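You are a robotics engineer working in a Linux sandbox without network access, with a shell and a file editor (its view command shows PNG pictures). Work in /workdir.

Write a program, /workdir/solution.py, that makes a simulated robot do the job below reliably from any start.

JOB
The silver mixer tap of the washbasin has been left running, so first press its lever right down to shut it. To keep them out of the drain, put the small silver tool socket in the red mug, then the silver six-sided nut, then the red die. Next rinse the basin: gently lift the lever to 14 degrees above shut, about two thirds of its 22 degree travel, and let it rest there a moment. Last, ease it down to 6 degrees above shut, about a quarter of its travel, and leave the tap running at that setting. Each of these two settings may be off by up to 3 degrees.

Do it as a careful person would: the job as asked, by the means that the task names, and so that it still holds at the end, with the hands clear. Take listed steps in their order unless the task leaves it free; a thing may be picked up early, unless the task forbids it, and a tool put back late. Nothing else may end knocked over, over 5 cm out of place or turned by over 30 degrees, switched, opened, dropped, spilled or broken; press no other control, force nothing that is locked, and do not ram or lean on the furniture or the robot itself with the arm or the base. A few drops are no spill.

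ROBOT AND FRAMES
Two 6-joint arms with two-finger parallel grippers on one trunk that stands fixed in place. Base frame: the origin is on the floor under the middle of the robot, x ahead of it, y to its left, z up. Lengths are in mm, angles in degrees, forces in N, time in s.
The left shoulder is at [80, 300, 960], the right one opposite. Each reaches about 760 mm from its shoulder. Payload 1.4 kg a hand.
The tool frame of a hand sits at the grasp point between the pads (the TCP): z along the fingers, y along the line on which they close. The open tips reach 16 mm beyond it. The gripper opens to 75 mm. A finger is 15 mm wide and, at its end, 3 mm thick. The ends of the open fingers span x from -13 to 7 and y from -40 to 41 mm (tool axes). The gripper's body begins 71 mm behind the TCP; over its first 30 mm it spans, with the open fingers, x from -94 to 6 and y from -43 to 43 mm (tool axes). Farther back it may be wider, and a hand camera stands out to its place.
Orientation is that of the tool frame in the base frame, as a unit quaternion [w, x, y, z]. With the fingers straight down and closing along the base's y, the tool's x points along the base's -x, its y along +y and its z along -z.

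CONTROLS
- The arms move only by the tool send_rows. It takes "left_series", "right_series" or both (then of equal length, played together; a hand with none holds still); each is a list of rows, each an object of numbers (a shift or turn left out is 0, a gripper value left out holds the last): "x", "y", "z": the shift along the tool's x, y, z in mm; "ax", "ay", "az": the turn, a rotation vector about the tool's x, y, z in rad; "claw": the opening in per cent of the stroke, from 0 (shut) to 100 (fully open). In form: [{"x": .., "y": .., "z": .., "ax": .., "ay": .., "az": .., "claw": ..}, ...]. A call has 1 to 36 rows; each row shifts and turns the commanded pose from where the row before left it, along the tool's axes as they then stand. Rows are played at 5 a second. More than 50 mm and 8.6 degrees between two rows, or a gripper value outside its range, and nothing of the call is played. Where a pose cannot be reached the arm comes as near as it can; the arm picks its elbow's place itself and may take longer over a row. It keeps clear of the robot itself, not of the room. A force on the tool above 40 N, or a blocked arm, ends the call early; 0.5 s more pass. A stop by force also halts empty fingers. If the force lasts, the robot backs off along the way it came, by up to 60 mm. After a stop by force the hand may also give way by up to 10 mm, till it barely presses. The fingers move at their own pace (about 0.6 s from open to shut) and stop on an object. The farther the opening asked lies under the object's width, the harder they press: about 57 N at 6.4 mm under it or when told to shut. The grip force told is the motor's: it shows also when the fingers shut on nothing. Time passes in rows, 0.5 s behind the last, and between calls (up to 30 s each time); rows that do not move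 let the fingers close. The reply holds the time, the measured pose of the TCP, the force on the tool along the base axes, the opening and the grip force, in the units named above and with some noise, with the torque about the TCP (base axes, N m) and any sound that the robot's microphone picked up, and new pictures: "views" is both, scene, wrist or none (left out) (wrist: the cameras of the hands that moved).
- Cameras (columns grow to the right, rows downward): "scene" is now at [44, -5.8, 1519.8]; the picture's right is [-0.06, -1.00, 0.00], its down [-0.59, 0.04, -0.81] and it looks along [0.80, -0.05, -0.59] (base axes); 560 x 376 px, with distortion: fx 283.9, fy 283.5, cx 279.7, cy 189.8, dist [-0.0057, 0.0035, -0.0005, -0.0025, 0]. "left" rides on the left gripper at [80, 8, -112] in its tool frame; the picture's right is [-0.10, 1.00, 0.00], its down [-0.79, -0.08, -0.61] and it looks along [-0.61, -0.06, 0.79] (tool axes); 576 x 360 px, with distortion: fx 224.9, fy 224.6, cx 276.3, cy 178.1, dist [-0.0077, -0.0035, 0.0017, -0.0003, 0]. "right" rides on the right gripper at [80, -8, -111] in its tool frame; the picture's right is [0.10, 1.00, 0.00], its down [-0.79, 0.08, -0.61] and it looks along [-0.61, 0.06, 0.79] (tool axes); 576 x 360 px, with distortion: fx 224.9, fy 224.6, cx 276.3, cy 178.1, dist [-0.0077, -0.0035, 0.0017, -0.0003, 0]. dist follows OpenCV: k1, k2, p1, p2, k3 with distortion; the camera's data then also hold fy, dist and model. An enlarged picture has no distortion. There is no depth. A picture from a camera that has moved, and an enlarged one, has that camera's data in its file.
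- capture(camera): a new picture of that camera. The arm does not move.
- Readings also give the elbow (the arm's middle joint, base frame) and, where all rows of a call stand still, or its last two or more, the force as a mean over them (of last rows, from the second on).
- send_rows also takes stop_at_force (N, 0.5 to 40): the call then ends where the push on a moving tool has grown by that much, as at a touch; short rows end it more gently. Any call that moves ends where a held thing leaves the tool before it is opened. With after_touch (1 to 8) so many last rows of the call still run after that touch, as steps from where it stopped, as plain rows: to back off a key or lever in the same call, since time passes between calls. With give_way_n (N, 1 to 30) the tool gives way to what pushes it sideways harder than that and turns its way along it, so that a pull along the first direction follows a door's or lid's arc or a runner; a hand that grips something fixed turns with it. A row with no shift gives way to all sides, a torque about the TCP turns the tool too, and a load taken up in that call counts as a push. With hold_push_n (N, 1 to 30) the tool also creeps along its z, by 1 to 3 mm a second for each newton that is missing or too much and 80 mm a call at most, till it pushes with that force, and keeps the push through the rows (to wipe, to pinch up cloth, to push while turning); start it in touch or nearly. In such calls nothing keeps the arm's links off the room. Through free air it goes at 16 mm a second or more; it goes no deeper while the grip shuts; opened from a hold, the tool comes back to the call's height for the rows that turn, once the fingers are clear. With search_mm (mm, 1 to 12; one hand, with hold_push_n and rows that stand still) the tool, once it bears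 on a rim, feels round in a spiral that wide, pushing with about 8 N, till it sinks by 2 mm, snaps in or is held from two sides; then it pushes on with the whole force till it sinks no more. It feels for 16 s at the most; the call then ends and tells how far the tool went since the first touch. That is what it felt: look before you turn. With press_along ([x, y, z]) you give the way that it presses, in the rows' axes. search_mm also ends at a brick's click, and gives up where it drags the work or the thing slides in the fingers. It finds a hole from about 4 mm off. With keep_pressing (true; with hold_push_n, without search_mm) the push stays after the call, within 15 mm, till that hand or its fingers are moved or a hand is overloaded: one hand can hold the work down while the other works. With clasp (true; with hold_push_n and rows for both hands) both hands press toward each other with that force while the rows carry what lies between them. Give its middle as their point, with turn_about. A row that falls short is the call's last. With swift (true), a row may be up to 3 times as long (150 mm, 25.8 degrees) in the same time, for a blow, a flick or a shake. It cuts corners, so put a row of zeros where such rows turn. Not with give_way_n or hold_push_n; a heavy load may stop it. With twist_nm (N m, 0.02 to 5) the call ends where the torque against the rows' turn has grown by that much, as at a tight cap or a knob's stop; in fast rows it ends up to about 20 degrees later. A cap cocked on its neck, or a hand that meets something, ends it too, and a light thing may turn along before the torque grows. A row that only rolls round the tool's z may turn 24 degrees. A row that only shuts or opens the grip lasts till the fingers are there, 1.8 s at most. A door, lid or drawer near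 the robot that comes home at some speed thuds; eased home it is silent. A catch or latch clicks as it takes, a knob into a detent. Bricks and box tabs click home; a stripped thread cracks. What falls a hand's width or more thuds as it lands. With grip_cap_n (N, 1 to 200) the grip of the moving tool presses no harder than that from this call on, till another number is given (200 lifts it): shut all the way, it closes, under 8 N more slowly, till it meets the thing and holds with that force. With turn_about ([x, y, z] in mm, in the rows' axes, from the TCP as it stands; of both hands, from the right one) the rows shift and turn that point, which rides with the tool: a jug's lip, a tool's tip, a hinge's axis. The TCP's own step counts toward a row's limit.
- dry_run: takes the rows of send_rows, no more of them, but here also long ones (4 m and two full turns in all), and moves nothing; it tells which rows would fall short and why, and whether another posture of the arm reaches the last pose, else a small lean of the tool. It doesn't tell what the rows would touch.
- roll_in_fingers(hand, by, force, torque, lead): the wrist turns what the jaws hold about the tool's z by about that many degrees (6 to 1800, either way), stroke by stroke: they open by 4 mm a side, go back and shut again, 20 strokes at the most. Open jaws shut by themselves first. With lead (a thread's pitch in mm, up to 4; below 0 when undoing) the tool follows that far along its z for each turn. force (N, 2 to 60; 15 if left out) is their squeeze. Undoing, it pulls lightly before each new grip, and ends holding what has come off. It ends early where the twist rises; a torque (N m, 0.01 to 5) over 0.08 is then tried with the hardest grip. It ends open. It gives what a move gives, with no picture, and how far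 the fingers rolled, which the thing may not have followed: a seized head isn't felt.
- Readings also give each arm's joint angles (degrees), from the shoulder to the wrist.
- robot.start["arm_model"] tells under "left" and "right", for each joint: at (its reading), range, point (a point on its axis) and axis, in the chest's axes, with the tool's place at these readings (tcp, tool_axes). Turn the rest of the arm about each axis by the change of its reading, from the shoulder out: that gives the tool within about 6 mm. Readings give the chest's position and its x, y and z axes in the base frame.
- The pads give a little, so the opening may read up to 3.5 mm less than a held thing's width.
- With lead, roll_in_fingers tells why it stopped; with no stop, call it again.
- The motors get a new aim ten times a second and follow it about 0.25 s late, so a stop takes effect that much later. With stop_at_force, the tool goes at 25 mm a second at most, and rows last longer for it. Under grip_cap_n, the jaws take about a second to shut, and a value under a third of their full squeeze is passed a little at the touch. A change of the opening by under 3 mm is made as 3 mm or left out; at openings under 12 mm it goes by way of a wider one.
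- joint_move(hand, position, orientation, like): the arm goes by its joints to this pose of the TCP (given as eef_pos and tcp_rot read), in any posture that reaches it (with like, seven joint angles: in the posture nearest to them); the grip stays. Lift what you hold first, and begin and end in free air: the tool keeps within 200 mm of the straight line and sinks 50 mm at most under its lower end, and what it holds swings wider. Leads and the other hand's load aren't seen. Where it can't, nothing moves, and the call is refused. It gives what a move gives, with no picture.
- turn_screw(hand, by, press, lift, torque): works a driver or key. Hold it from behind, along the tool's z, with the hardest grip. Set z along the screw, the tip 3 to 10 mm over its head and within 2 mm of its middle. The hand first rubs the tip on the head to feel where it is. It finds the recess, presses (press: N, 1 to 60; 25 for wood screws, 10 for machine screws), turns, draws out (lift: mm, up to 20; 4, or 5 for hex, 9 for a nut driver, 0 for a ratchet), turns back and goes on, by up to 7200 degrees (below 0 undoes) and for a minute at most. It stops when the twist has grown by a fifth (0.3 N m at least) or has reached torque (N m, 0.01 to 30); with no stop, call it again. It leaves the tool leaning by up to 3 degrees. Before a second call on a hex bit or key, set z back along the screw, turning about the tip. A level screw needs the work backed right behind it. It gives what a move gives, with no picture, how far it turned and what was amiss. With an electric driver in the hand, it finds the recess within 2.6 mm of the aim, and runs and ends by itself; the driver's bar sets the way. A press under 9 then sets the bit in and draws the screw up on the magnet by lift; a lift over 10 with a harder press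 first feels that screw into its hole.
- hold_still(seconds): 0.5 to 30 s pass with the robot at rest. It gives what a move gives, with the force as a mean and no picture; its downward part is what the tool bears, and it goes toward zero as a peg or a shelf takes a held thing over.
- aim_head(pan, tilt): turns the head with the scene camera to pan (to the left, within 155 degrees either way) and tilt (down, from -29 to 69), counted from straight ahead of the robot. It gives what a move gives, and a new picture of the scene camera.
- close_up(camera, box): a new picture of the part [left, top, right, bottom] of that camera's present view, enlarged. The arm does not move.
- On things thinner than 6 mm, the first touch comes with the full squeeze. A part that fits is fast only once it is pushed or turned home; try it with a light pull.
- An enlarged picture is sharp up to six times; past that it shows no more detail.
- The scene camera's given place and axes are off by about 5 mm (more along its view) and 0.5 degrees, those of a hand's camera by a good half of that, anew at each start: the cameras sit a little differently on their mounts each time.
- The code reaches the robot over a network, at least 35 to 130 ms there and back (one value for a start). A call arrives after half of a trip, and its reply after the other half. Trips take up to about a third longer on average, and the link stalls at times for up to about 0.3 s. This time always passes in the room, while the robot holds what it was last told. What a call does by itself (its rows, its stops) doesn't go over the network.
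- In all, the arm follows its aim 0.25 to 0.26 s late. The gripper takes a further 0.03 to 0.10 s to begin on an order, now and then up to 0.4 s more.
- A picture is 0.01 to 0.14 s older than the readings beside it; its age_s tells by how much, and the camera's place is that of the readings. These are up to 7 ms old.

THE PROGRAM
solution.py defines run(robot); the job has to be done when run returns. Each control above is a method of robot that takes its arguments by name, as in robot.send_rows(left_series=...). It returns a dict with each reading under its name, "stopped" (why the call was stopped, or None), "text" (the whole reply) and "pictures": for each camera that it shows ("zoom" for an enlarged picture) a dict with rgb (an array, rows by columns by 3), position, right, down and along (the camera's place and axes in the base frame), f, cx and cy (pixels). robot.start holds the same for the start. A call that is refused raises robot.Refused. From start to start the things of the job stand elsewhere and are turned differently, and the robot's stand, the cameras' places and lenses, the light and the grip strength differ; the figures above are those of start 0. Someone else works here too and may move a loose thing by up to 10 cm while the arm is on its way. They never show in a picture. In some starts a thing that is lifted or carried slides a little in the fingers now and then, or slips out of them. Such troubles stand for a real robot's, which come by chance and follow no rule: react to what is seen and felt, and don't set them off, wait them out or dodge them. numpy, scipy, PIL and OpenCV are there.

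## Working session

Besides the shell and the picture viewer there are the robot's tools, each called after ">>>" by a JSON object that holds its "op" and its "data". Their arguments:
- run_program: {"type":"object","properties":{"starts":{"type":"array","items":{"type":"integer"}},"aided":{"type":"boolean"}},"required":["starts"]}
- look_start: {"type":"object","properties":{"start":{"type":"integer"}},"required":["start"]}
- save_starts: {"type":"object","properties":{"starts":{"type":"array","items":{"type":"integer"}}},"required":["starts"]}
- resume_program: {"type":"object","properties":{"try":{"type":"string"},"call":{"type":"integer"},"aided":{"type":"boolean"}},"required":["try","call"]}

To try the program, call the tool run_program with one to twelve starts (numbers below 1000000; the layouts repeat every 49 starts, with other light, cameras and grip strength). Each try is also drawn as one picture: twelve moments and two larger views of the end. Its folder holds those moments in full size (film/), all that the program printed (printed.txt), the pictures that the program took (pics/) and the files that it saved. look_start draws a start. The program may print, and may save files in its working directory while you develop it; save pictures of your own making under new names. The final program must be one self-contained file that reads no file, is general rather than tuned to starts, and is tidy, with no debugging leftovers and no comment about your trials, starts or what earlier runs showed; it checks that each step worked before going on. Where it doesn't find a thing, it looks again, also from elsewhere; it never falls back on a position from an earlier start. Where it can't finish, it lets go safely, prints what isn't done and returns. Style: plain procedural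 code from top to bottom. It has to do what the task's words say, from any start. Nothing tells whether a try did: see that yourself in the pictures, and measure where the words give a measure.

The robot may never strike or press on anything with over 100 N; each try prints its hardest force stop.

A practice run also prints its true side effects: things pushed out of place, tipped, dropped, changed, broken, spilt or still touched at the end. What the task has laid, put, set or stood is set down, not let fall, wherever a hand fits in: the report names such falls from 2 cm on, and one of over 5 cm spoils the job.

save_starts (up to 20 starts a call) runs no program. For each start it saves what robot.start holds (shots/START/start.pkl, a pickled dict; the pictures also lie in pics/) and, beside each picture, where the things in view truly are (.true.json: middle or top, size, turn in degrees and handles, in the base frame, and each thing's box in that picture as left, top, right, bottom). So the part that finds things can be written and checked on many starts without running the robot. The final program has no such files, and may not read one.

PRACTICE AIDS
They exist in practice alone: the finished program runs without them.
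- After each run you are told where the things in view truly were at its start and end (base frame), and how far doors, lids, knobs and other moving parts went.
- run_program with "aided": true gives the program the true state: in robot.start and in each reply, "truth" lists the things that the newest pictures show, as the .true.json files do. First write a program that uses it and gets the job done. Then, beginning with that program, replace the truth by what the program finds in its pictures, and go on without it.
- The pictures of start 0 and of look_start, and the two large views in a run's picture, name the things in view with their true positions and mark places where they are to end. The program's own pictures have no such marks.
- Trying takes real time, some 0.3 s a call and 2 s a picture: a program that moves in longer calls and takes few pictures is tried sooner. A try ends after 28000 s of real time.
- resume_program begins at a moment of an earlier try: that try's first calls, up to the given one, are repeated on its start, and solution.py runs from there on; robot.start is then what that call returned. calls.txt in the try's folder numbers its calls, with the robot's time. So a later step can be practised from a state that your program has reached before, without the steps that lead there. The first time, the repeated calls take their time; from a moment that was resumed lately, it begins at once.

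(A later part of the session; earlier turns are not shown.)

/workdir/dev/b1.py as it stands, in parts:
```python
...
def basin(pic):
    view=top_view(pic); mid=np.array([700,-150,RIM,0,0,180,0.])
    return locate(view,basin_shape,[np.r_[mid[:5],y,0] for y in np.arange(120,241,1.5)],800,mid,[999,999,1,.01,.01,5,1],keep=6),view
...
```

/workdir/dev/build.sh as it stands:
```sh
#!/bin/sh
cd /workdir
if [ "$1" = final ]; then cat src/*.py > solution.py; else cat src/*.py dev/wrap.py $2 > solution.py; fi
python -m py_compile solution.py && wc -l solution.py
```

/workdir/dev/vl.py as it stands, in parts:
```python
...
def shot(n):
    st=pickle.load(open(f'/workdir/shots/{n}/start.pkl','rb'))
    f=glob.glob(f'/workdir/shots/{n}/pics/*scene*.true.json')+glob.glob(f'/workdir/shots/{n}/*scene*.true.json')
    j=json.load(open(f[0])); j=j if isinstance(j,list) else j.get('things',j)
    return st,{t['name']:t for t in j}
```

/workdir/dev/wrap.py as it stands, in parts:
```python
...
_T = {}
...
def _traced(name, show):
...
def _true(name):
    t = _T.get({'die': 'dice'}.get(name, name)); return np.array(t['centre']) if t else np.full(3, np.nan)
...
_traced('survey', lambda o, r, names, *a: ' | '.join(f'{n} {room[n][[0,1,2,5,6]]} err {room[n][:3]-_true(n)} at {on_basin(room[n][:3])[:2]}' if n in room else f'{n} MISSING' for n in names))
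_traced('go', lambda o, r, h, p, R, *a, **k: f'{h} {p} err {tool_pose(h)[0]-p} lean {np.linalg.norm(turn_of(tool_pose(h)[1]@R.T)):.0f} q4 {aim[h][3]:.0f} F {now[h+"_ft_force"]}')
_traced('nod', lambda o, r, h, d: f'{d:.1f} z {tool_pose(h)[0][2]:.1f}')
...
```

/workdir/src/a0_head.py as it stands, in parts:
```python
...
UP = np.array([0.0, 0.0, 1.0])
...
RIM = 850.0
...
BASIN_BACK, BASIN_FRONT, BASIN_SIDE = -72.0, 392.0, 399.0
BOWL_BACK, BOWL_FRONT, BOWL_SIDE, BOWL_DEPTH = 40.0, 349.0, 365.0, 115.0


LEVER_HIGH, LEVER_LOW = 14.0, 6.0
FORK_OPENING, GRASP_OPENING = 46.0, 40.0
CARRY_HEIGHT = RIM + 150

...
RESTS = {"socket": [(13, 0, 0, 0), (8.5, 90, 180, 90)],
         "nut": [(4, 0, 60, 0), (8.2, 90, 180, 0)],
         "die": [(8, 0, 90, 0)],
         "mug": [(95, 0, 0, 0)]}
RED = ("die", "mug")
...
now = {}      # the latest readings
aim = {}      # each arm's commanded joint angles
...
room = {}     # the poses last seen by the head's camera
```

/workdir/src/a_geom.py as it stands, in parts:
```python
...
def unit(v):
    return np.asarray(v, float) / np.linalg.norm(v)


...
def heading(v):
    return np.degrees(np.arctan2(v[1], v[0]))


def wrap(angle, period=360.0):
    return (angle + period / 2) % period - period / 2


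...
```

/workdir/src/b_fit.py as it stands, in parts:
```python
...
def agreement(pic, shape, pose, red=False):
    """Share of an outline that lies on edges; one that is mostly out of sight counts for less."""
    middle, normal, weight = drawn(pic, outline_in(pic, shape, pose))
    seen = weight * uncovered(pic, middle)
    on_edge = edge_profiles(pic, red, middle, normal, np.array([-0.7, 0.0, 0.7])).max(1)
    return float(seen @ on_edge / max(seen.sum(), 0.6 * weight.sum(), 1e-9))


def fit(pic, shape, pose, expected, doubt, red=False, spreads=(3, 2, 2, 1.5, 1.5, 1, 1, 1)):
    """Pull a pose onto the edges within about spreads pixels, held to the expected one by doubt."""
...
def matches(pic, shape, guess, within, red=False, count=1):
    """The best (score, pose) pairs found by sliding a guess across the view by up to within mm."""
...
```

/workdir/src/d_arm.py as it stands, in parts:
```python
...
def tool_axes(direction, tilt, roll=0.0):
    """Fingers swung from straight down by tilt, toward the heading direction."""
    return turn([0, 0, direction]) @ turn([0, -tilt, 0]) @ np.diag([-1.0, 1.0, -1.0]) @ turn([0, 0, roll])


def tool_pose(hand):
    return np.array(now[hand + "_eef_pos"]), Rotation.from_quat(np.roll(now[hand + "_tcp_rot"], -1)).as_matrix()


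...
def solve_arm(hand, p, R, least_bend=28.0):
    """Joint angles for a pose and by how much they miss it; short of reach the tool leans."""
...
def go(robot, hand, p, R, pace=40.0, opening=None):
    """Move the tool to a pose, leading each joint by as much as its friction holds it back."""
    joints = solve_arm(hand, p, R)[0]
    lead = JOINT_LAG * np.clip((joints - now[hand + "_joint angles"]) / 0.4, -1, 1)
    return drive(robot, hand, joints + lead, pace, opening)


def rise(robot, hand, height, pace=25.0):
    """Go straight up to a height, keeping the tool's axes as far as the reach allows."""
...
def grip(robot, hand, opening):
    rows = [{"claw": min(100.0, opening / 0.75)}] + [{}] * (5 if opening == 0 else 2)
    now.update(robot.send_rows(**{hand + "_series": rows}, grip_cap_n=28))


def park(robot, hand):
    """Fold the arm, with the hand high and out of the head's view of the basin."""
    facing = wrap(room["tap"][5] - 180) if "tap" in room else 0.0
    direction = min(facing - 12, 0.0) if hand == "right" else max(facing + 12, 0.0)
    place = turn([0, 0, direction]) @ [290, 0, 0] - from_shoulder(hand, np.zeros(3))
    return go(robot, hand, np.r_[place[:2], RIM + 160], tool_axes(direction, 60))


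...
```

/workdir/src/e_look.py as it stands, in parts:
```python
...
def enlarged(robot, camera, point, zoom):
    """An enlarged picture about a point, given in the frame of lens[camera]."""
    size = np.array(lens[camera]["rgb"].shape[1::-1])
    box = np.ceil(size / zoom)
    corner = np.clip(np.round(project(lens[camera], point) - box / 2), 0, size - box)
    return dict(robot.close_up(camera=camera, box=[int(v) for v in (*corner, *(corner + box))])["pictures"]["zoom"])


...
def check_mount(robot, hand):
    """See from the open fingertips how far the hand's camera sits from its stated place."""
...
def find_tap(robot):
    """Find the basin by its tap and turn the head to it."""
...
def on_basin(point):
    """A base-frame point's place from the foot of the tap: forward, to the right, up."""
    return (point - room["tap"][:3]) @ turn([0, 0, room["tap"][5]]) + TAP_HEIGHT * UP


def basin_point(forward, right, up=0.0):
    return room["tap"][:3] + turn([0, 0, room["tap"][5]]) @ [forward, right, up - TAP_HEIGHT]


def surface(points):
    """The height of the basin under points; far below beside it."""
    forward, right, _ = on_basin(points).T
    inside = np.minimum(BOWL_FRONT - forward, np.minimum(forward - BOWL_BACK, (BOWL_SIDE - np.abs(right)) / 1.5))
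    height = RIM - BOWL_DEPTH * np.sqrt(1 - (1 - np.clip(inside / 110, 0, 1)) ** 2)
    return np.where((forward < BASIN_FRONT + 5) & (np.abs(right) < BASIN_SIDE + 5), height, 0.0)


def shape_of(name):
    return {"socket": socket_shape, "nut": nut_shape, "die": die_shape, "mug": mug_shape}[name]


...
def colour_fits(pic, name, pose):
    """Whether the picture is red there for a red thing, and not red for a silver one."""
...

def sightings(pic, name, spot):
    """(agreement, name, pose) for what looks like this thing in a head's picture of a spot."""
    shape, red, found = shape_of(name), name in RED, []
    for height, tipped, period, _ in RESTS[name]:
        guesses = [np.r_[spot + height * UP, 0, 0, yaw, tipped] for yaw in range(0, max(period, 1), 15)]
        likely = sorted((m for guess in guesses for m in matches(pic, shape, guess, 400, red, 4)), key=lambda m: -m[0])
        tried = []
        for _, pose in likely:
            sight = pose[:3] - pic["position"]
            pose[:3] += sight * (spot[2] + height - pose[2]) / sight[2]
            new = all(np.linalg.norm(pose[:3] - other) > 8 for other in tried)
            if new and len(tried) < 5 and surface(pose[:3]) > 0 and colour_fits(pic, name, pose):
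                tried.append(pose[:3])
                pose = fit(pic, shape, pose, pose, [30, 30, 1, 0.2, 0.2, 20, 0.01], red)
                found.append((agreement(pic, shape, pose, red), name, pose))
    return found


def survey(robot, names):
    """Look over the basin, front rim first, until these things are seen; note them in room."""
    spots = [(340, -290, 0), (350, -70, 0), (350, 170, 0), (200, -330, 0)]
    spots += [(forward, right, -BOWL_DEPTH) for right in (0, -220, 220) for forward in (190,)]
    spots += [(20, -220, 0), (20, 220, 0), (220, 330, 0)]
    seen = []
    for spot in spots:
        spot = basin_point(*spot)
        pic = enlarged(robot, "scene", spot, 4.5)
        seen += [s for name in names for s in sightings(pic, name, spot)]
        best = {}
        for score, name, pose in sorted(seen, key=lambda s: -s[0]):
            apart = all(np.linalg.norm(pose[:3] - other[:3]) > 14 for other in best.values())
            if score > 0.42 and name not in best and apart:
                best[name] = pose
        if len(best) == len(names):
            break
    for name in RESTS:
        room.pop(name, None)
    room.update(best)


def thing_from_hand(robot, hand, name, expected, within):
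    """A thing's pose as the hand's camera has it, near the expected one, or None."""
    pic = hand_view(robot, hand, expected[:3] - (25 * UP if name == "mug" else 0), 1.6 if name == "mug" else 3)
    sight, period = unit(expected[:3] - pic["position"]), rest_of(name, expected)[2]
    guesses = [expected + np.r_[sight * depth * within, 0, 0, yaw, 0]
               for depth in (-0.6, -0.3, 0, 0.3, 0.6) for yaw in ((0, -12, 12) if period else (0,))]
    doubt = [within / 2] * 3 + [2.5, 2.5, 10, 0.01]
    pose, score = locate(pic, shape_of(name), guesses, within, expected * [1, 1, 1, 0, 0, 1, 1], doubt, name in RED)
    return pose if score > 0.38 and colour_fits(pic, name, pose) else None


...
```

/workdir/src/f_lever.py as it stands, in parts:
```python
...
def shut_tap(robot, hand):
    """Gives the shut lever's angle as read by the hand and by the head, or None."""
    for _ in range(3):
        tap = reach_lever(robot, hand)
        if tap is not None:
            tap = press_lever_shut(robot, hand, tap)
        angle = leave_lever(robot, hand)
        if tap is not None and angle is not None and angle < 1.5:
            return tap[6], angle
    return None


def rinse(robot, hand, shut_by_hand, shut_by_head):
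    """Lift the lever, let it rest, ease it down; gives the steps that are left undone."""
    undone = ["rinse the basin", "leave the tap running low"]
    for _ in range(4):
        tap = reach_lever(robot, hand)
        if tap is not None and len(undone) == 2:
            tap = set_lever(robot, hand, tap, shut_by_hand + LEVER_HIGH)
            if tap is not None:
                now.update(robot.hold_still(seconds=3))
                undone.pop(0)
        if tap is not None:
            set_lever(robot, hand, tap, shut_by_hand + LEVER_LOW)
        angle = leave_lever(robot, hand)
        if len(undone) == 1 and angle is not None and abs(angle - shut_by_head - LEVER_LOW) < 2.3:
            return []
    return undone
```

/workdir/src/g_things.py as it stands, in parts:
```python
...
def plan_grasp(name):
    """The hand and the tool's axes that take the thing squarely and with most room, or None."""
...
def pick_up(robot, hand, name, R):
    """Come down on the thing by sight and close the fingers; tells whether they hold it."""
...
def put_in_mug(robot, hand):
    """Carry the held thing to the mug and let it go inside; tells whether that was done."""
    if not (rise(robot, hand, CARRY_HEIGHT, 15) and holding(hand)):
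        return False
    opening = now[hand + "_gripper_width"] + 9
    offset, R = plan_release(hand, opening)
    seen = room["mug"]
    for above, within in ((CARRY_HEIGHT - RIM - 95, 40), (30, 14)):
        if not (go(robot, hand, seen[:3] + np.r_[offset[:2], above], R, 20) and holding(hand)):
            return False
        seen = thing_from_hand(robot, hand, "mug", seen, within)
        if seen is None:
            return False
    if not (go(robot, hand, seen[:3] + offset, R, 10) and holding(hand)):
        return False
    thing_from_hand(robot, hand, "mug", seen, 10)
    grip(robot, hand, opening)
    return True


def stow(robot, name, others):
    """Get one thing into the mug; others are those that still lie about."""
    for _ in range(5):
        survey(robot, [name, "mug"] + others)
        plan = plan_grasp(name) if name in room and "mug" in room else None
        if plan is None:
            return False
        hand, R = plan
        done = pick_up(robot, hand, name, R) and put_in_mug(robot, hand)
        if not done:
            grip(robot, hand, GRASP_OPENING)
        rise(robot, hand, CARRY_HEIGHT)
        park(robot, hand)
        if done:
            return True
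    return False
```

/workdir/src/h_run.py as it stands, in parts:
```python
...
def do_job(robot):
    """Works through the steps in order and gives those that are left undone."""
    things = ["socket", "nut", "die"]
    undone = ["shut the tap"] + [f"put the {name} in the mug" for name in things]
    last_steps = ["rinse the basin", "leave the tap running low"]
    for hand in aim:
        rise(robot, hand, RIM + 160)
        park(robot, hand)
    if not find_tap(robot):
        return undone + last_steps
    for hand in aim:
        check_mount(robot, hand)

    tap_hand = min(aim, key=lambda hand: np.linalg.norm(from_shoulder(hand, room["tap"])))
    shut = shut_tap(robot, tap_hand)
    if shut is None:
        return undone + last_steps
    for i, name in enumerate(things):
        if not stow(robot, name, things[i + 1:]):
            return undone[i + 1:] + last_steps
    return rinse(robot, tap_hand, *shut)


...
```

```bash
cd /workdir && cat > dev/x_probe.py <<'E'

def do_job(robot):
    for hand in aim:
        rise(robot, hand, RIM + 160); park(robot, hand)
    find_tap(robot)
    for hand in aim: check_mount(robot, hand)
    t=_T['tap lever']; room['tap']=np.r_[t['pivot'],0,0,heading(np.cross(UP,t['axis'])),20]
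    t=_T['mug']; c=np.array(t['centre']); d=unit((np.array(t['handles'][0])-c)*[1,1,0]); room['mug']=np.r_[(c-19.5*d)[:2],945,0,0,0,0]
    name='nut'; t=_T[name]; room[name]=np.r_[t['centre'],0,0,t['yaw']+30,0]
    hand,R=plan_grasp(name)
    pick_up(robot,hand,name,R)
    now.update(robot.send_rows(right_series=[{'claw':0}]+[{}]*3,grip_cap_n=200))
    rise(robot,hand,920)
    face=room['tap'][5]-180
    def look():
        now.update(robot.capture(camera=hand)); return on_basin(_true(name))
    def sweep(R,path,z):
        go(robot,hand,basin_point(*path[0],60),R,20)
        for F,Y in path:
            for k in range(6):
                go(robot,hand,basin_point(F,Y,z),R,10)
                dz=tool_pose(hand)[0][2]-RIM-z
                if dz>14: break
                z-=15
            tr=look(); print('PROBE',F,Y,'cmd',round(z),'true',tr,'tcp',on_basin(tool_pose(hand)[0]),'w',now[hand+'_gripper_width'])
            go(robot,hand,tool_pose(hand)[0]+45*UP,R,20)
            z=tool_pose(hand)[0][2]-RIM-45
        rise(robot,hand,920)
    sweep(tool_axes(face-80,8),[(215,y) for y in (20,70,120,170,210,240,260,280,300,320,340,360,380)],-110)
    sweep(tool_axes(face-90,0),[(f,110) for f in (200,230,250,270,285,300,315,330,345,360)],-110)
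    sweep(tool_axes(face-90,0),[(250+k*14,200+k*20) for k in range(8)],-100)
    sweep(tool_axes(face-50,30),[(f,130) for f in (170,150,130,110,90,75,60)],-110)
    return []
E
dev/build.sh dev dev/x_probe.py
```

```text
1040 solution.py
```

>>> {"op": "run_program", "data": {"starts": [10], "aided": true}}

```text
start 10: the program ran to its end; ended at 238 s after 162 calls; force stops 0; side effects: nut on the floor; picture: runs/013_start10/film.png
truly, at the start (base frame, mm): tap lever middle [865.0, -157.0, 1001.0], turned to 20.0 degrees (shut 0.0, open 22.0); socket middle [515.0, 39.0, 863.0], turned 35.0 degrees; mug middle [541.0, 190.0, 898.0], turned 92.0 degrees; nut middle [501.0, -35.0, 854.0], turned -100.0 degrees; dice middle [520.0, 110.0, 858.0], turned -179.0 degrees; right vanity unit door middle [527.0, -366.0, 461.0], turned to 0.0 degrees (shut 0.0, open 108.0)
truly, at the end (base frame, mm): tap lever middle [865.0, -157.0, 1001.0], turned to 20.0 degrees (shut 0.0, open 22.0); mug middle [541.0, 190.0, 898.0], turned 92.0 degrees; nut middle [449.0, -495.0, 4.0], turned 100.0 degrees; plug middle [886.0, -257.0, 863.0], turned -88.0 degrees; guest towel middle [535.0, -634.0, 1114.0], its own corners [[463.0, -646.0, 987.0], [622.0, -646.0, 993.0], [602.0, -620.0, 991.0], [443.0, -626.0, 1000.0]], 7% lying open; toothbrush middle [878.0, 141.0, 948.0], turned -64.0 degrees; plastic cup middle [867.0, 163.0, 900.0], turned -88.0 degrees; soap dispenser middle [890.0, -467.0, 918.0], turned -108.0 degrees; soap dispenser pump middle [893.0, -457.0, 1008.0], slid to -0.0 (shut 0.0, open 13.0); toothbrush middle [857.0, 186.0, 948.0], turned 120.0 degrees
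truly, parts that move: tap lever turns from 0 (shut) to 22 (open) degrees: 20 at the start, 20 to 20 on the way, 20 at the end; right vanity unit door turns from 0 (shut) to 108 (open) degrees: 0 at the start, 0 to 0 on the way, 0 at the end; left vanity unit door turns from 0 (shut) to 108 (open) degrees: 0 at the start, 0 to 0 on the way, 0 at the end; soap dispenser pump slides from 0 (shut) to 13 (open) mm: -0 at the start, -0 to -0 on the way, -0 at the end
07 go left [ 630.8 -218.7  914.3] err [-3.2 15.3 -8.8] lean 48 q4 28 F [6.5, -4.5, -3.0] [0.0s]
#139 t210 go left [ 734.3 -292.9  860.5] err [-96.1  84.3   3.8] lean 64 q4 28 F [0.2, -0.3, 1.3] [0.0s]
#140 t211 go left [ 734.3 -292.9  845.5] err [-96.7  85.5  10.7] lean 64 q4 28 F [-10.7, 9.9, 5.2] [0.0s]
#141 t212 go left [ 734.3 -292.9  830.5] err [-96.2  85.8  24. ] lean 64 q4 28 F [0.0, 0.5, 2.8] [0.0s]
PROBE 150 130 cmd -20 true [ 443.2  320.5 -846. ] tcp [242.7  40.4   4.5] w 0.0
#143 t214 go left [ 638.1 -207.1  899.5] err [ -7.5  14.  -13.5] lean 46 q4 28 F [-0.1, 0.5, -2.4] [0.0s]
#144 t216 go left [ 754.3 -292.1  841. ] err [-108.6   93.4   14.8] lean 63 q4 28 F [4.9, -3.8, 0.9] [0.0s]
PROBE 130 130 cmd -9 true [ 443.2  320.5 -846. ] tcp [234.8  32.3   5.8] w 0.0
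#146 t218 go left [ 645.7 -198.7  900.8] err [-2.3 14.3 -5. ] lean 48 q4 28 F [0.4, 2.8, -2.9] [0.0s]
#147 t220 go left [ 774.3 -291.3  850.8] err [-122.4  101.5    9.6] lean 57 q4 28 F [0.4, -0.2, 1.4] [0.0s]
#148 t221 go left [ 774.3 -291.3  835.8] err [-123.8  101.4   21.3] lean 56 q4 28 F [-2.0, 1.2, 2.0] [0.0s]
PROBE 110 130 cmd -14 true [ 443.2  320.5 -846. ] tcp [229.6  23.7   7.1] w 0.0
#150 t222 go left [ 650.5 -189.9  902.1] err [-11.5  10.8 -16.7] lean 45 q4 28 F [-0.5, 0.0, -2.2] [0.0s]
#151 t225 go left [ 794.3 -290.5  840.4] err [-132.8  108.5   26.5] lean 64 q4 28 F [5.4, -3.4, 2.5] [0.0s]
PROBE 90 130 cmd -10 true [ 443.2  320.5 -846. ] tcp [218.3  16.3  16.9] w 0.0
#153 t226 go left [ 661.5 -182.   911.9] err [-11.3   9.5   3.4] lean 47 q4 28 F [-6.3, 5.4, 1.5] [0.0s]
#154 t229 go left [ 809.3 -289.9  870.3] err [-143.5  111.9    6.1] lean 60 q4 28 F [0.7, -2.0, 1.3] [0.0s]
#155 t230 go left [ 809.3 -289.9  855.3] err [-144.   113.1    2.2] lean 61 q4 28 F [-5.0, 4.9, 3.4] [0.0s]
#156 t231 go left [ 809.3 -289.9  840.3] err [-144.1  110.9   26.9] lean 64 q4 28 F [-1.6, 0.8, 3.6] [0.0s]
PROBE 75 130 cmd -10 true [ 443.2  320.5 -846. ] tcp [214.5  13.4  17.2] w 0.0
#158 t232 go left [ 665.2 -179.   912.2] err [-13.1  10.8 -19.9] lean 47 q4 28 F [-0.2, 0.4, -2.4] [0.0s]
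#159 t235 go left [ 824.2 -289.3  847.3] err [-151.9  119.8   28.9] lean 66 q4 28 F [-7.4, 7.5, 6.5] [0.0s]
PROBE 60 130 cmd -3 true [ 443.2  320.5 -846. ] tcp [207.    4.2  26.2] w 0.0
#161 t237 go left [ 672.3 -169.5  921.2] err [-11.1  10.3  -6.9] lean 48 q4 28 F [1.5, -0.9, -0.9] [0.0s]
#162 t238 go left [ 661.2 -159.2  920. ] err [-0.1 -0.2 -6. ] lean 0 q4 28 F [-2.1, 0.7, -0.6] [0.0s]
The job is done.
```

```bash
cd /workdir && head -45 runs/013_start10/printed.txt | cut -c1-240
```

```text
#1 t2 go left [398.4 301.1 965.8] err [-1.   0.3  1.3] lean 0 q4 78 F [0.4, -0.5, -2.0] [0.0s]
#2 t3 go left [ 398.4  301.1 1010. ] err [-0.7  0.3  0. ] lean 2 q4 69 F [0.1, -1.0, -2.0] [0.0s]
#3 t5 go left [ 343.6  360.3 1010. ] err [-0.2 -0.4  2.4] lean 0 q4 143 F [2.8, -1.1, 1.8] [0.0s]
#4 t7 go right [ 396.6 -302.   964.2] err [0.1 0.2 0.3] lean 0 q4 78 F [0.6, -0.9, -1.9] [0.0s]
#5 t8 go right [ 396.6 -302.  1010. ] err [ 0.  -0.2  2. ] lean 3 q4 69 F [-1.7, 0.1, -2.6] [0.0s]
#6 t11 go right [ 343.6 -360.3 1010. ] err [-1.3 -0.3  2.7] lean 1 q4 143 F [2.3, 1.4, 2.0] [0.0s]
#9 t16 go right [ 346.5 -344.6 1010. ] err [ 0.5  1.2 -3.8] lean 1 q4 142 F [-1.1, -0.7, -0.3] [0.0s]
#10 t17 go left [ 339.8  375.8 1010. ] err [ 0.5  0.1 -4.4] lean 1 q4 143 F [0.2, -1.3, 0.2] [0.0s]
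#11 t17 tap_from_head [ 880.8 -166.6  986.6   -0.     0.1  182.9   20.8] true [879.0, -157.0, 985.0] 20.0 s0.54 [0.3s]
#12 t17 check_mount left [ 2.3 -2.4 -0.2] s0.74 [0.1s]
#13 t17 check_mount right [-0.3 -4.3  1.5] s0.72 [0.1s]
#13 t17 plan_grasp nut left dir -37 swing 0 tilt 25 gap 107 [0.1s]
#14 t21 go left [ 498.6  -33.2 1000. ] err [-2.1 -1.3 -1.1] lean 8 q4 28 F [4.1, -3.5, 1.5] [0.0s]
#15 t23 go left [498.6 -33.2 931.8] err [-0.8 -0.6 -3.6] lean 0 q4 28 F [4.4, -4.0, 1.8] [0.0s]
#16 t23 thing_from_hand nut [  2.4  -3.2   8.4  -0.4  -1.  -73.5  -0. ] in tool [20.9 -0.1 62.8] w 40.0 s0.62 [0.2s]
#17 t24 go left [501.  -36.4 907.2] err [-2.2  0.3 -6.1] lean 1 q4 35 F [6.6, -5.4, 0.6] [0.0s]
#18 t24 thing_from_hand nut [  0.4  -3.7   9.6  -0.4  -1.1 -73.1  -0. ] in tool [12.  -0.5 35.7] w 40.0 s0.63 [0.2s]
#19 t26 go left [499.  -36.9 873.5] err [-1.2  0.3 -0.4] lean 0 q4 47 F [7.2, -4.8, 0.9] [0.0s]
#20 t26 thing_from_hand nut [ -0.4  -5.4   8.5  -0.1   0.2 -73.3  -0. ] in tool [ 0.3 -1.3 11.5] w 40.0 s0.61 [0.2s]
#21 t29 grip left 0 -> 15.5 24.2 N at [498.5 -36.5 872.8] [0.0s]
#21 t29 pick_up ==> True [0.7s]
#23 t32 go left [498.5 -36.5 920. ] err [-0.1  1.9 -2.9] lean 1 q4 31 F [-6.5, 4.9, -2.7] [0.0s]
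#24 t35 go left [ 665.  -185.6  910. ] err [-15.1  13.9   2.6] lean 69 q4 28 F [-2.3, 2.9, 1.2] [0.0s]
#25 !! stopped in row 19 (left hand): the arm was blocked (hand on something outside); the commanded pose is now the measured one []
#25 t40 go left [ 665.  -185.6  740. ] err [-12.8  10.7  75.5] lean 73 q4 27 F [-0.5, 0.9, 0.3] [0.0s]
PROBE 215 20 cmd -110 true [216.7  13.3 -51. ] tcp [227.3   8.8 -34.5] w 15.5
#27 t42 go left [ 652.2 -174.9  860.5] err [-16.1  11.9 -13.2] lean 60 q4 28 F [4.0, -2.7, -2.4] [0.0s]
#28 t45 go left [ 667.  -235.5  802.3] err [-29.5  33.4  33.2] lean 78 q4 28 F [-4.2, 6.2, 6.0] [0.0s]
PROBE 215 70 cmd -48 true [227.7  37.9 -29. ] tcp [243.1  35.4 -14.5] w 15.5
#30 t46 go left [ 637.5 -202.1  880.5] err [-15.   10.9  -7.7] lean 64 q4 28 F [5.6, -4.7, -2.3] [0.0s]
#31 t49 go left [ 669.  -285.5  827.8] err [-55.5  60.7  12.6] lean 74 q4 28 F [0.3, 2.6, 2.1] [0.0s]
#32 t50 go left [ 669.  -285.5  812.8] err [-52.3  60.7  28.2] lean 76 q4 28 F [-7.9, 10.9, 6.0] [0.0s]
PROBE 215 120 cmd -37 true [250.6  60.  -25. ] tcp [264.8  57.3  -9. ] w 15.5
#34 t52 go left [ 616.7 -224.8  886. ] err [-15.5  11.4  -5. ] lean 64 q4 28 F [0.0, -0.1, -2.0] [0.0s]
#35 t54 go left [ 671.  -335.5  836. ] err [-73.6  83.6  40. ] lean 81 q4 28 F [-3.3, 4.2, 5.0] [0.0s]
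PROBE 215 170 cmd -14 true [270.7  88.2  10. ] tcp [285.2  83.6  26. ] w 15.5
#37 t56 go left [ 597.4 -251.9  921. ] err [-11.8  14.6  -5.7] lean 68 q4 28 F [5.3, -4.4, -3.0] [0.0s]
#38 t58 go left [ 672.6 -375.4  870.3] err [-93.6 103.3  14.4] lean 82 q4 28 F [-2.3, 2.1, 1.9] [0.0s]
PROBE 215 210 cmd 20 true [291.6 108.4  18. ] tcp [304.4 103.   34.7] w 15.5
#40 t60 go left [ 579.  -272.1  929.7] err [  7.9  23.8 -23.7] lean 71 q4 28 F [14.2, -4.5, -9.7] [0.0s]
#41 t63 go left [ 673.8 -405.4  861. ] err [-103.   124.    38.7] lean 88 q4 28 F [-2.3, 4.2, 5.9] [0.0s]
PROBE 215 240 cmd 11 true [299.  118.1  35. ] tcp [312.9 112.   49.7] w 15.5
#43 t65 go left [ 570.8 -281.4  944.7] err [-7.7 20.2  1.6] lean 70 q4 28 F [-4.6, 6.4, -1.4] [0.0s]
#44 t67 go left [ 674.6 -425.4  901.3] err [-114.   135.8    4. ] lean 84 q4 28 F [-3.1, 4.2, 1.9] [0.0s]
#45 t68 go left [ 674.6 -425.4  886.3] err [-113.3  136.6   18.5] lean 84 q4 28 F [-2.3, 4.4, 1.1] [0.0s]
```

```bash
cd /workdir && python - <<'E'
s=open('dev/x_probe.py').read()
s=s.replace("hand,R=plan_grasp(name)","keep=aim.pop('left'); hand,R=plan_grasp(name); aim['left']=keep")
s=s.replace("""        for F,Y in path:
            for k""","""        for F,Y in path:
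            if solve_arm(hand,basin_point(F,Y,z),R)[1]>8: print('skip',F,Y,solve_arm(hand,basin_point(F,Y,z),R)[1]); continue
            for k""")
s=s.replace("go(robot,hand,basin_point(*path[0],60),R,20)","go(robot,hand,basin_point(*path[0],20),R,20)")
s=s.replace("""    sweep(tool_axes(face-80,8),[(215,y) for y in (20,70,120,170,210,240,260,280,300,320,340,360,380)],-110)
    sweep(tool_axes(face-90,0),[(f,110) for f in (200,230,250,270,285,300,315,330,345,360)],-110)
    sweep(tool_axes(face-90,0),[(250+k*14,200+k*20) for k in range(8)],-100)
    sweep(tool_axes(face-50,30),[(f,130) for f in (170,150,130,110,90,75,60)],-110)
""","""    sweep(tool_axes(face,22,75),[(f,110) for f in (190,210,230)],-110)
    sweep(tool_axes(face,8,80),[(f,110) for f in (250,270,285,300,315,330,345,360)],-110)
    sweep(tool_axes(face,18,80),[(215,y) for y in (20,70,120,170,210,240,260,280,300,320,340,360)],-110)
    sweep(tool_axes(face,5,80),[(250+k*14,200+k*20) for k in range(7)],-100)
    sweep(tool_axes(face,45,85),[(f,130) for f in (170,150,130,110,90,75,60)],-110)
""")
open('dev/x_probe.py','w').write(s)
E
cat > dev/q.py <<'E'
from vl import *
st,T=shot(0); now.update(st); aim['right']=np.array(now['right_joint angles']); room['tap']=np.r_[873,-200,985,0,0,181.2,0]
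for t,r,F,Y in ((22,75,190,110),(8,80,250,110),(18,80,215,20),(18,80,215,300),(5,80,250,200),(45,85,170,130),(45,85,60,130)):
    R=tool_axes(1,t,r); print(t,r,F,Y,solve_arm('right',basin_point(F,Y,-120),R),'cam side',R[:,0])
E
cd dev && python q.py; cd ..; dev/build.sh dev dev/x_probe.py
```

```text
22 75 190 110 (array([-5.6, 84. ,  0. , 28. , 41.9, 87.9, 69.7]), np.float64(3.0134415285495315)) cam side [-0.3  1.  -0.1]
8 80 250 110 (array([-6.1, 82.2,  0. , 28. , 59.3, 89.1, 73.5]), np.float64(1.8434688984783183)) cam side [-0.2  1.  -0. ]
18 80 215 20 (array([ 3.2, 83. ,  0. , 28. , 50.8, 90.7, 82.2]), np.float64(0.16051421642789504)) cam side [-0.2  1.  -0.1]
18 80 215 300 (array([-23.6,  84.9,   0. ,  28. ,  36.3,  84.2,  60.2]), np.float64(10.30274019008396)) cam side [-0.2  1.  -0.1]
5 80 250 200 (array([-14.8,  82.3,   0. ,  28. ,  55.3,  88.9,  66. ]), np.float64(6.8552075973010265)) cam side [-0.2  1.  -0. ]
45 85 170 130 (array([-8.5, 72.9,  0. , 63.1, -0.6, 83.3, 78.3]), np.float64(0.005843857169883606)) cam side [-0.1  1.  -0.1]
45 85 60 130 (array([ -5.7,  98.3,   0. ,  28. , -15.6,  90.5,  82.4]), np.float64(26.115853440781898)) cam side [-0.1  1.  -0.1]
1042 solution.py
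```

```bash
cd /workdir && sed -i 's/R)\[1\]>8:/R)[1]>16:/' dev/x_probe.py && dev/build.sh dev dev/x_probe.py
```

```text
1042 solution.py
```

>>> {"op": "run_program", "data": {"starts": [0], "aided": true}}

```text
start 0: the program ran to its end; ended at 257 s after 173 calls; force stops 0; side effects: nut is still touched; picture: runs/014_start0/film.png
truly, at the start (base frame, mm): tap lever middle [859.0, -200.0, 1001.0], turned to 20.0 degrees (shut 0.0, open 22.0); socket middle [499.0, 25.0, 863.0], turned -17.0 degrees; mug middle [540.0, 151.0, 898.0], turned 91.0 degrees; nut middle [514.0, -100.0, 854.0], turned -92.0 degrees; dice middle [507.0, 61.0, 858.0], turned 157.0 degrees
truly, at the end (base frame, mm): tap lever middle [859.0, -200.0, 1001.0], turned to 20.0 degrees (shut 0.0, open 22.0); socket middle [499.0, 25.0, 863.0], turned -17.0 degrees; mug middle [540.0, 151.0, 898.0], turned 91.0 degrees; nut middle [801.0, -338.0, 907.0], turned 143.0 degrees; dice middle [507.0, 61.0, 858.0], turned 157.0 degrees; plug middle [878.0, -300.0, 863.0], turned -89.0 degrees; soap dispenser middle [880.0, -510.0, 918.0], turned -109.0 degrees; soap dispenser pump middle [883.0, -500.0, 1008.0], slid to -0.0 (shut 0.0, open 13.0); toothbrush middle [876.0, 98.0, 948.0], turned -64.0 degrees
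truly, parts that move: tap lever turns from 0 (shut) to 22 (open) degrees: 20 at the start, 20 to 20 on the way, 20 at the end; left vanity unit door turns from 0 (shut) to 108 (open) degrees: 0 at the start, 0 to 0 on the way, 0 at the end; soap dispenser pump slides from 0 (shut) to 13 (open) mm: -0 at the start, -0 to -0 on the way, -0 at the end; right vanity unit door turns from 0 (shut) to 108 (open) degrees: 0 at the start, 0 to 0 on the way, 0 at the end
 [ 705.6 -333.4  710. ] err [12.2 -2.2 23.7] lean 4 q4 61 F [-5.4, 0.8, 5.9] [0.0s]
PROBE 170 130 cmd -140 true [ 146.6  126.1 -129. ] tcp [ 157.9  132.5 -116.3] w 15.2
#151 t227 go right [ 717.8 -335.6  778.7] err [-1.8 -0.5  0.4] lean 0 q4 58 F [1.5, -0.5, -1.7] [0.0s]
#152 t229 go right [ 725.6 -333.   734.1] err [ 0.3 -0.9  1.8] lean 0 q4 51 F [-7.4, 0.8, 2.8] [0.0s]
#153 t230 go right [ 725.6 -333.   719.1] err [ 7.5 -2.2 15.8] lean 2 q4 50 F [-7.5, 0.2, 4.2] [0.0s]
PROBE 150 130 cmd -131 true [ 131.6  126.4 -129. ] tcp [ 142.6  132.4 -115.1] w 15.2
#155 t232 go right [ 733.1 -335.2  779.9] err [-1.8 -0.4 -1.4] lean 0 q4 48 F [-0.4, -0.4, -2.1] [0.0s]
#156 t234 go right [ 745.6 -332.6  733.5] err [-1.9 -0.6  2.4] lean 0 q4 34 F [-5.3, 0.7, 2.4] [0.0s]
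#157 t236 go right [ 745.6 -332.6  718.5] err [ 4.5 -1.6 16.6] lean 2 q4 32 F [-7.2, 1.4, 4.1] [0.0s]
PROBE 130 130 cmd -132 true [ 115.5  125.7 -129. ] tcp [ 125.6  131.7 -114.9] w 15.2
#159 t238 go right [ 750.1 -334.2  780.1] err [ 0.4 -1.1  1.9] lean 1 q4 31 F [13.8, -1.4, -3.7] [0.0s]
#160 t240 go right [ 765.6 -332.2  737. ] err [-1.1 -0.9  1.1] lean 5 q4 28 F [-11.3, 1.6, 3.9] [0.0s]
#161 t241 go right [ 765.6 -332.2  722. ] err [ 4.9 -1.2 15.6] lean 8 q4 28 F [0.5, -0.1, 3.1] [0.0s]
PROBE 110 130 cmd -128 true [  93.5  126.2 -126. ] tcp [ 105.1  131.3 -112.4] w 15.2
#163 t243 go right [ 770.5 -333.4  782.6] err [-2.6 -0.4  0.9] lean 6 q4 28 F [4.1, -0.3, -2.9] [0.0s]
#164 t245 go right [ 785.6 -331.8  738.5] err [-2.9  0.2  7.6] lean 13 q4 28 F [-1.1, -0.2, 2.4] [0.0s]
#165 t246 go right [ 785.6 -331.8  723.5] err [ 1.6 -1.  18.1] lean 15 q4 28 F [-4.2, -0.8, 3.2] [0.0s]
PROBE 90 130 cmd -126 true [  76.5  126.5 -120. ] tcp [  88.4  131.1 -108.4] w 15.2
#167 t248 go right [ 787.2 -332.8  786.6] err [-3.7 -0.8  0.9] lean 11 q4 28 F [-9.2, 1.0, 1.6] [0.0s]
#168 t251 go right [ 800.6 -331.5  742.5] err [-3.2 -1.2 13.9] lean 20 q4 28 F [1.4, -0.9, 2.7] [0.0s]
#169 t252 go right [ 800.6 -331.5  727.5] err [ -5.3 -12.7  21.1] lean 21 q4 28 F [-2.0, -2.4, 3.7] [0.0s]
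PROBE 75 130 cmd -122 true [  68.8  138.7 -111. ] tcp [  80.6  142.6 -101.4] w 15.2
#171 t254 go right [ 795.3 -344.2  793.6] err [-5.  -0.4 -2.3] lean 15 q4 28 F [-0.6, -1.0, -2.3] [0.0s]
skip 60 130 23.113029745267223
#172 t256 go right [ 790.3 -344.6  871.3] err [-1.3  0.5 -3.6] lean 0 q4 29 F [6.5, -1.1, -1.9] [0.0s]
#173 t257 go right [ 790.3 -344.6  920. ] err [-2.4  1.4  0.6] lean 2 q4 28 F [12.2, -2.1, -1.8] [0.0s]
The job is done.
```

```bash
cd /workdir && grep -E "PROBE|skip|!!" runs/014_start0/printed.txt | cut -c1-200
```

```text
PROBE 190 110 cmd -140 true [ 174.2  106.5 -131. ] tcp [ 181.   111.1 -115. ] w 15.2
PROBE 210 110 cmd -135 true [ 199.1  104.  -131. ] tcp [ 204.2  110.1 -114.4] w 15.2
PROBE 230 110 cmd -142 true [ 215.1  103.7 -131. ] tcp [ 220.2  110.7 -115. ] w 15.2
PROBE 250 110 cmd -140 true [ 248.2  106.1 -132. ] tcp [ 249.8  110.2 -116.1] w 15.2
PROBE 270 110 cmd -132 true [ 262.2  105.8 -131. ] tcp [ 263.3  111.  -114.6] w 15.2
PROBE 285 110 cmd -136 true [ 276.1  104.5 -128. ] tcp [ 277.6  110.4 -112.1] w 15.2
PROBE 300 110 cmd -130 true [ 287.2  105.3 -126. ] tcp [ 288.6  110.6 -109.8] w 15.2
PROBE 315 110 cmd -110 true [ 282.2  106.4 -106. ] tcp [286.1 112.6 -89.4] w 15.2
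PROBE 330 110 cmd -91 true [279.2 107.4 -75. ] tcp [285.3 113.3 -59.1] w 15.2
PROBE 345 110 cmd -61 true [299.2 108.  -53. ] tcp [304.7 112.9 -37.1] w 15.2
PROBE 360 110 cmd -39 true [317.2 107.7 -31. ] tcp [322.5 112.2 -15.1] w 15.2
PROBE 215 20 cmd -140 true [ 203.4   15.9 -132. ] tcp [ 207.8   19.8 -116.1] w 15.2
PROBE 215 70 cmd -132 true [ 207.3   62.9 -132. ] tcp [ 211.2   68.9 -115.3] w 15.2
PROBE 215 120 cmd -132 true [ 205.3  111.9 -132. ] tcp [ 209.5  118.7 -114.5] w 15.2
PROBE 215 170 cmd -132 true [ 206.3  162.9 -131. ] tcp [ 210.9  169.7 -114.6] w 15.2
PROBE 215 210 cmd -128 true [ 204.1  205.  -129. ] tcp [ 209.6  211.2 -111.4] w 15.2
PROBE 215 240 cmd -130 true [ 201.7  232.  -126. ] tcp [ 208.7  240.5 -108.8] w 15.2
PROBE 215 260 cmd -123 true [ 205.1  253.9 -123. ] tcp [ 211.9  260.6 -106.1] w 15.2
PROBE 215 280 cmd -122 true [ 200.3  261.  -123. ] tcp [ 208.   270.1 -105.4] w 15.2
PROBE 215 300 cmd -106 true [189.3 265.3 -97. ] tcp [199.  276.5 -80.3] w 15.2
PROBE 215 320 cmd -89 true [191.4 269.2 -76. ] tcp [200.7 281.8 -59.5] w 15.2
PROBE 215 340 cmd -64 true [193.1 304.2 -45. ] tcp [203.  314.9 -28.8] w 15.2
PROBE 215 360 cmd -36 true [197.6 330.1 -24. ] tcp [208.3 338.8  -7.5] w 15.2
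PROBE 250 200 cmd -130 true [ 247.   198.1 -129. ] tcp [ 249.   201.7 -112.4] w 15.2
PROBE 264 220 cmd -130 true [ 259.3  213.9 -127. ] tcp [ 262.1  220.2 -110.6] w 15.2
PROBE 278 240 cmd -122 true [ 275.7  234.5 -124. ] tcp [ 276.8  239.3 -107.7] w 15.2
PROBE 292 260 cmd -107 true [ 274.9  242.6 -110. ] tcp [278.  250.5 -93. ] w 15.2
PROBE 306 280 cmd -91 true [286.  248.3 -69. ] tcp [288.9 258.3 -52.9] w 15.2
PROBE 320 300 cmd -57 true [301.5 273.  -45. ] tcp [304.8 282.1 -27.7] w 15.2
PROBE 334 320 cmd -29 true [309.9 291.9 -23. ] tcp [313.6 301.1  -4.8] w 15.2
PROBE 170 130 cmd -140 true [ 146.6  126.1 -129. ] tcp [ 157.9  132.5 -116.3] w 15.2
PROBE 150 130 cmd -131 true [ 131.6  126.4 -129. ] tcp [ 142.6  132.4 -115.1] w 15.2
PROBE 130 130 cmd -132 true [ 115.5  125.7 -129. ] tcp [ 125.6  131.7 -114.9] w 15.2
PROBE 110 130 cmd -128 true [  93.5  126.2 -126. ] tcp [ 105.1  131.3 -112.4] w 15.2
PROBE 90 130 cmd -126 true [  76.5  126.5 -120. ] tcp [  88.4  131.1 -108.4] w 15.2
PROBE 75 130 cmd -122 true [  68.8  138.7 -111. ] tcp [  80.6  142.6 -101.4] w 15.2
skip 60 130 23.113029745267223
```

```bash
cd /workdir
python - <<'E'
s=open('src/a0_head.py').read()
s=s.replace("BOWL_BACK, BOWL_FRONT, BOWL_SIDE, BOWL_DEPTH = 40.0, 349.0, 365.0, 115.0\n\n","BOWL_MIDDLE, BOWL_HALF, BOWL_DEPTH = 194.0, np.array([155.0, 365.0]), 137.0\n")
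s=s.replace("CARRY_HEIGHT = RIM + 150","CARRY_HEIGHT = RIM + 140")
open('src/a0_head.py','w').write(s)
s=open('src/e_look.py').read()
old=s[s.index('def surface('):s.index('def shape_of')]
new='''def surface(points, margin=0.0):
    """The height of the basin under points, its walls moved out by margin; 0 beside it."""
    forward, right, _ = on_basin(points).T
    outward = (np.abs(np.stack([forward - BOWL_MIDDLE, right], -1) / (BOWL_HALF - margin)) ** 5.5).sum(-1)
    height = RIM - BOWL_DEPTH * np.maximum(1 - outward ** (4 / 5.5), 0) ** 0.25
    return np.where((forward < BASIN_FRONT + margin) & (np.abs(right) < BASIN_SIDE + margin), height, 0.0)


def resting(pic, point, height):
    """The point, on the line of sight through point, that lies a height above the basin."""
    sight = point - pic["position"]
    levels = RIM + height - np.arange(0, BOWL_DEPTH + 2)
    along = pic["position"] + np.outer((levels - pic["position"][2]) / sight[2], sight)
    landed = surface(along, 3) + height >= levels
    return along[landed.argmax()] if landed.any() and on_basin(along[0])[0] < BASIN_FRONT + 3 else None


'''
s=s.replace(old,new)
old=s[s.index('def sightings('):s.index('def thing_from_hand')]
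new='''def sightings(pic, name, spot):
    """(agreement, name, pose) for what looks like this thing in a picture of a spot."""
    shape, red, found = shape_of(name), name in RED, []
    for height, tipped, period, _ in RESTS[name]:
        guesses = [np.r_[spot + height * UP, 0, 0, yaw, tipped] for yaw in range(0, max(period, 1), 15)]
        likely = sorted((m for guess in guesses for m in matches(pic, shape, guess, 400, red, 6)), key=lambda m: -m[0])
        tried = []
        for _, pose in likely:
            place = resting(pic, pose[:3], height)
            if place is None or len(tried) == 5 or any(np.linalg.norm(place - other) < 8 for other in tried):
                continue
            pose[:3] = place
            if colour_fits(pic, name, pose) and not (name != "mug" and behind_mug(pic, place)):
                tried.append(place)
                pose = fit(pic, shape, pose, pose, [30, 30, 1, 0.2, 0.2, 20, 0.01], red)
                found.append((agreement(pic, shape, pose, red), name, pose))
    return found


def behind_mug(pic, point):
    """Whether the line of sight to a point passes through the mug."""
    if "mug" not in room:
        return False
    along = pic["position"] + np.outer(np.linspace(0.5, 1, 100), point - pic["position"]) - room["mug"][:3]
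    return bool(np.any((np.hypot(along[:, 0], along[:, 1]) < 42) & (along[:, 2] < 3)))


def survey(robot, names):
    """Look over the basin, front rim first, until these things are clearly seen; note them in room."""
    spots = [(340, -290, 0), (350, -70, 0), (350, 170, 0), (200, -330, 0)]
    spots += [(190, right, -BOWL_DEPTH) for right in (0, -220, 220)]
    spots += [(20, -220, 0), (20, 220, 0), (220, 330, 0)]
    for name in RESTS:
        room.pop(name, None)
    seen = []
    for spot in spots:
        spot = basin_point(*spot)
        pic = enlarged(robot, "scene", spot, 4.5)
        for name in names:
            seen += sightings(pic, name, spot)
            best = {}
            for score, other, pose in sorted(seen, key=lambda s: -s[0]):
                apart = all(np.linalg.norm(pose[:3] - room[taken][:3]) > 14 for taken in best)
                if score > 0.42 and other not in best and apart:
                    best[other], room[other] = score, pose
        if len(best) == len(names) and min(best.values()) > 0.5:
            break
    for name in set(names) - set(best):
        room.pop(name, None)


'''
s=s.replace(old,new)
open('src/e_look.py','w').write(s)
s=open('src/g_things.py').read()
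s=s.replace('survey(robot, [name, "mug"] + others)','survey(robot, ["mug", name] + others)')
open('src/g_things.py','w').write(s)
s=open('src/f_lever.py').read()
s=s.replace('''    """Gives the shut lever's angle as read by the hand and by the head, or None."""''','''    """Press the lever right down; tells whether the head then sees it shut."""''')
s=s.replace("            return tap[6], angle\n    return None","            return True\n    return False")
s=s.replace("def rinse(robot, hand, shut_by_hand, shut_by_head):","def rinse(robot, hand):").replace("shut_by_hand + ","").replace(" - shut_by_head","")
open('src/f_lever.py','w').write(s)
s=open('src/h_run.py').read()
s=s.replace("    shut = shut_tap(robot, tap_hand)\n    if shut is None:","    if not shut_tap(robot, tap_hand):").replace("tap_hand, *shut)","tap_hand)")
open('src/h_run.py','w').write(s)
s=open('src/d_arm.py').read()
s=s.replace(", grip_cap_n=28))","))")
open('src/d_arm.py','w').write(s)
s=open('dev/wrap.py').read()
s=s.replace("""_traced('go',""","""_traced('sightings', lambda o, pic, n, spot: None if not o else f'{n} ' + ' '.join(f'{s:.2f}@{on_basin(p[:3]).round()}/{p[6]:.0f}' for s, _, p in sorted(o, key=lambda s: -s[0])[:3] if s > 0.3) if max(s[0] for s in o) > 0.3 else None)
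_traced('go',""")
open('dev/wrap.py','w').write(s)
E
dev/build.sh dev
```

```text
1026 solution.py
```

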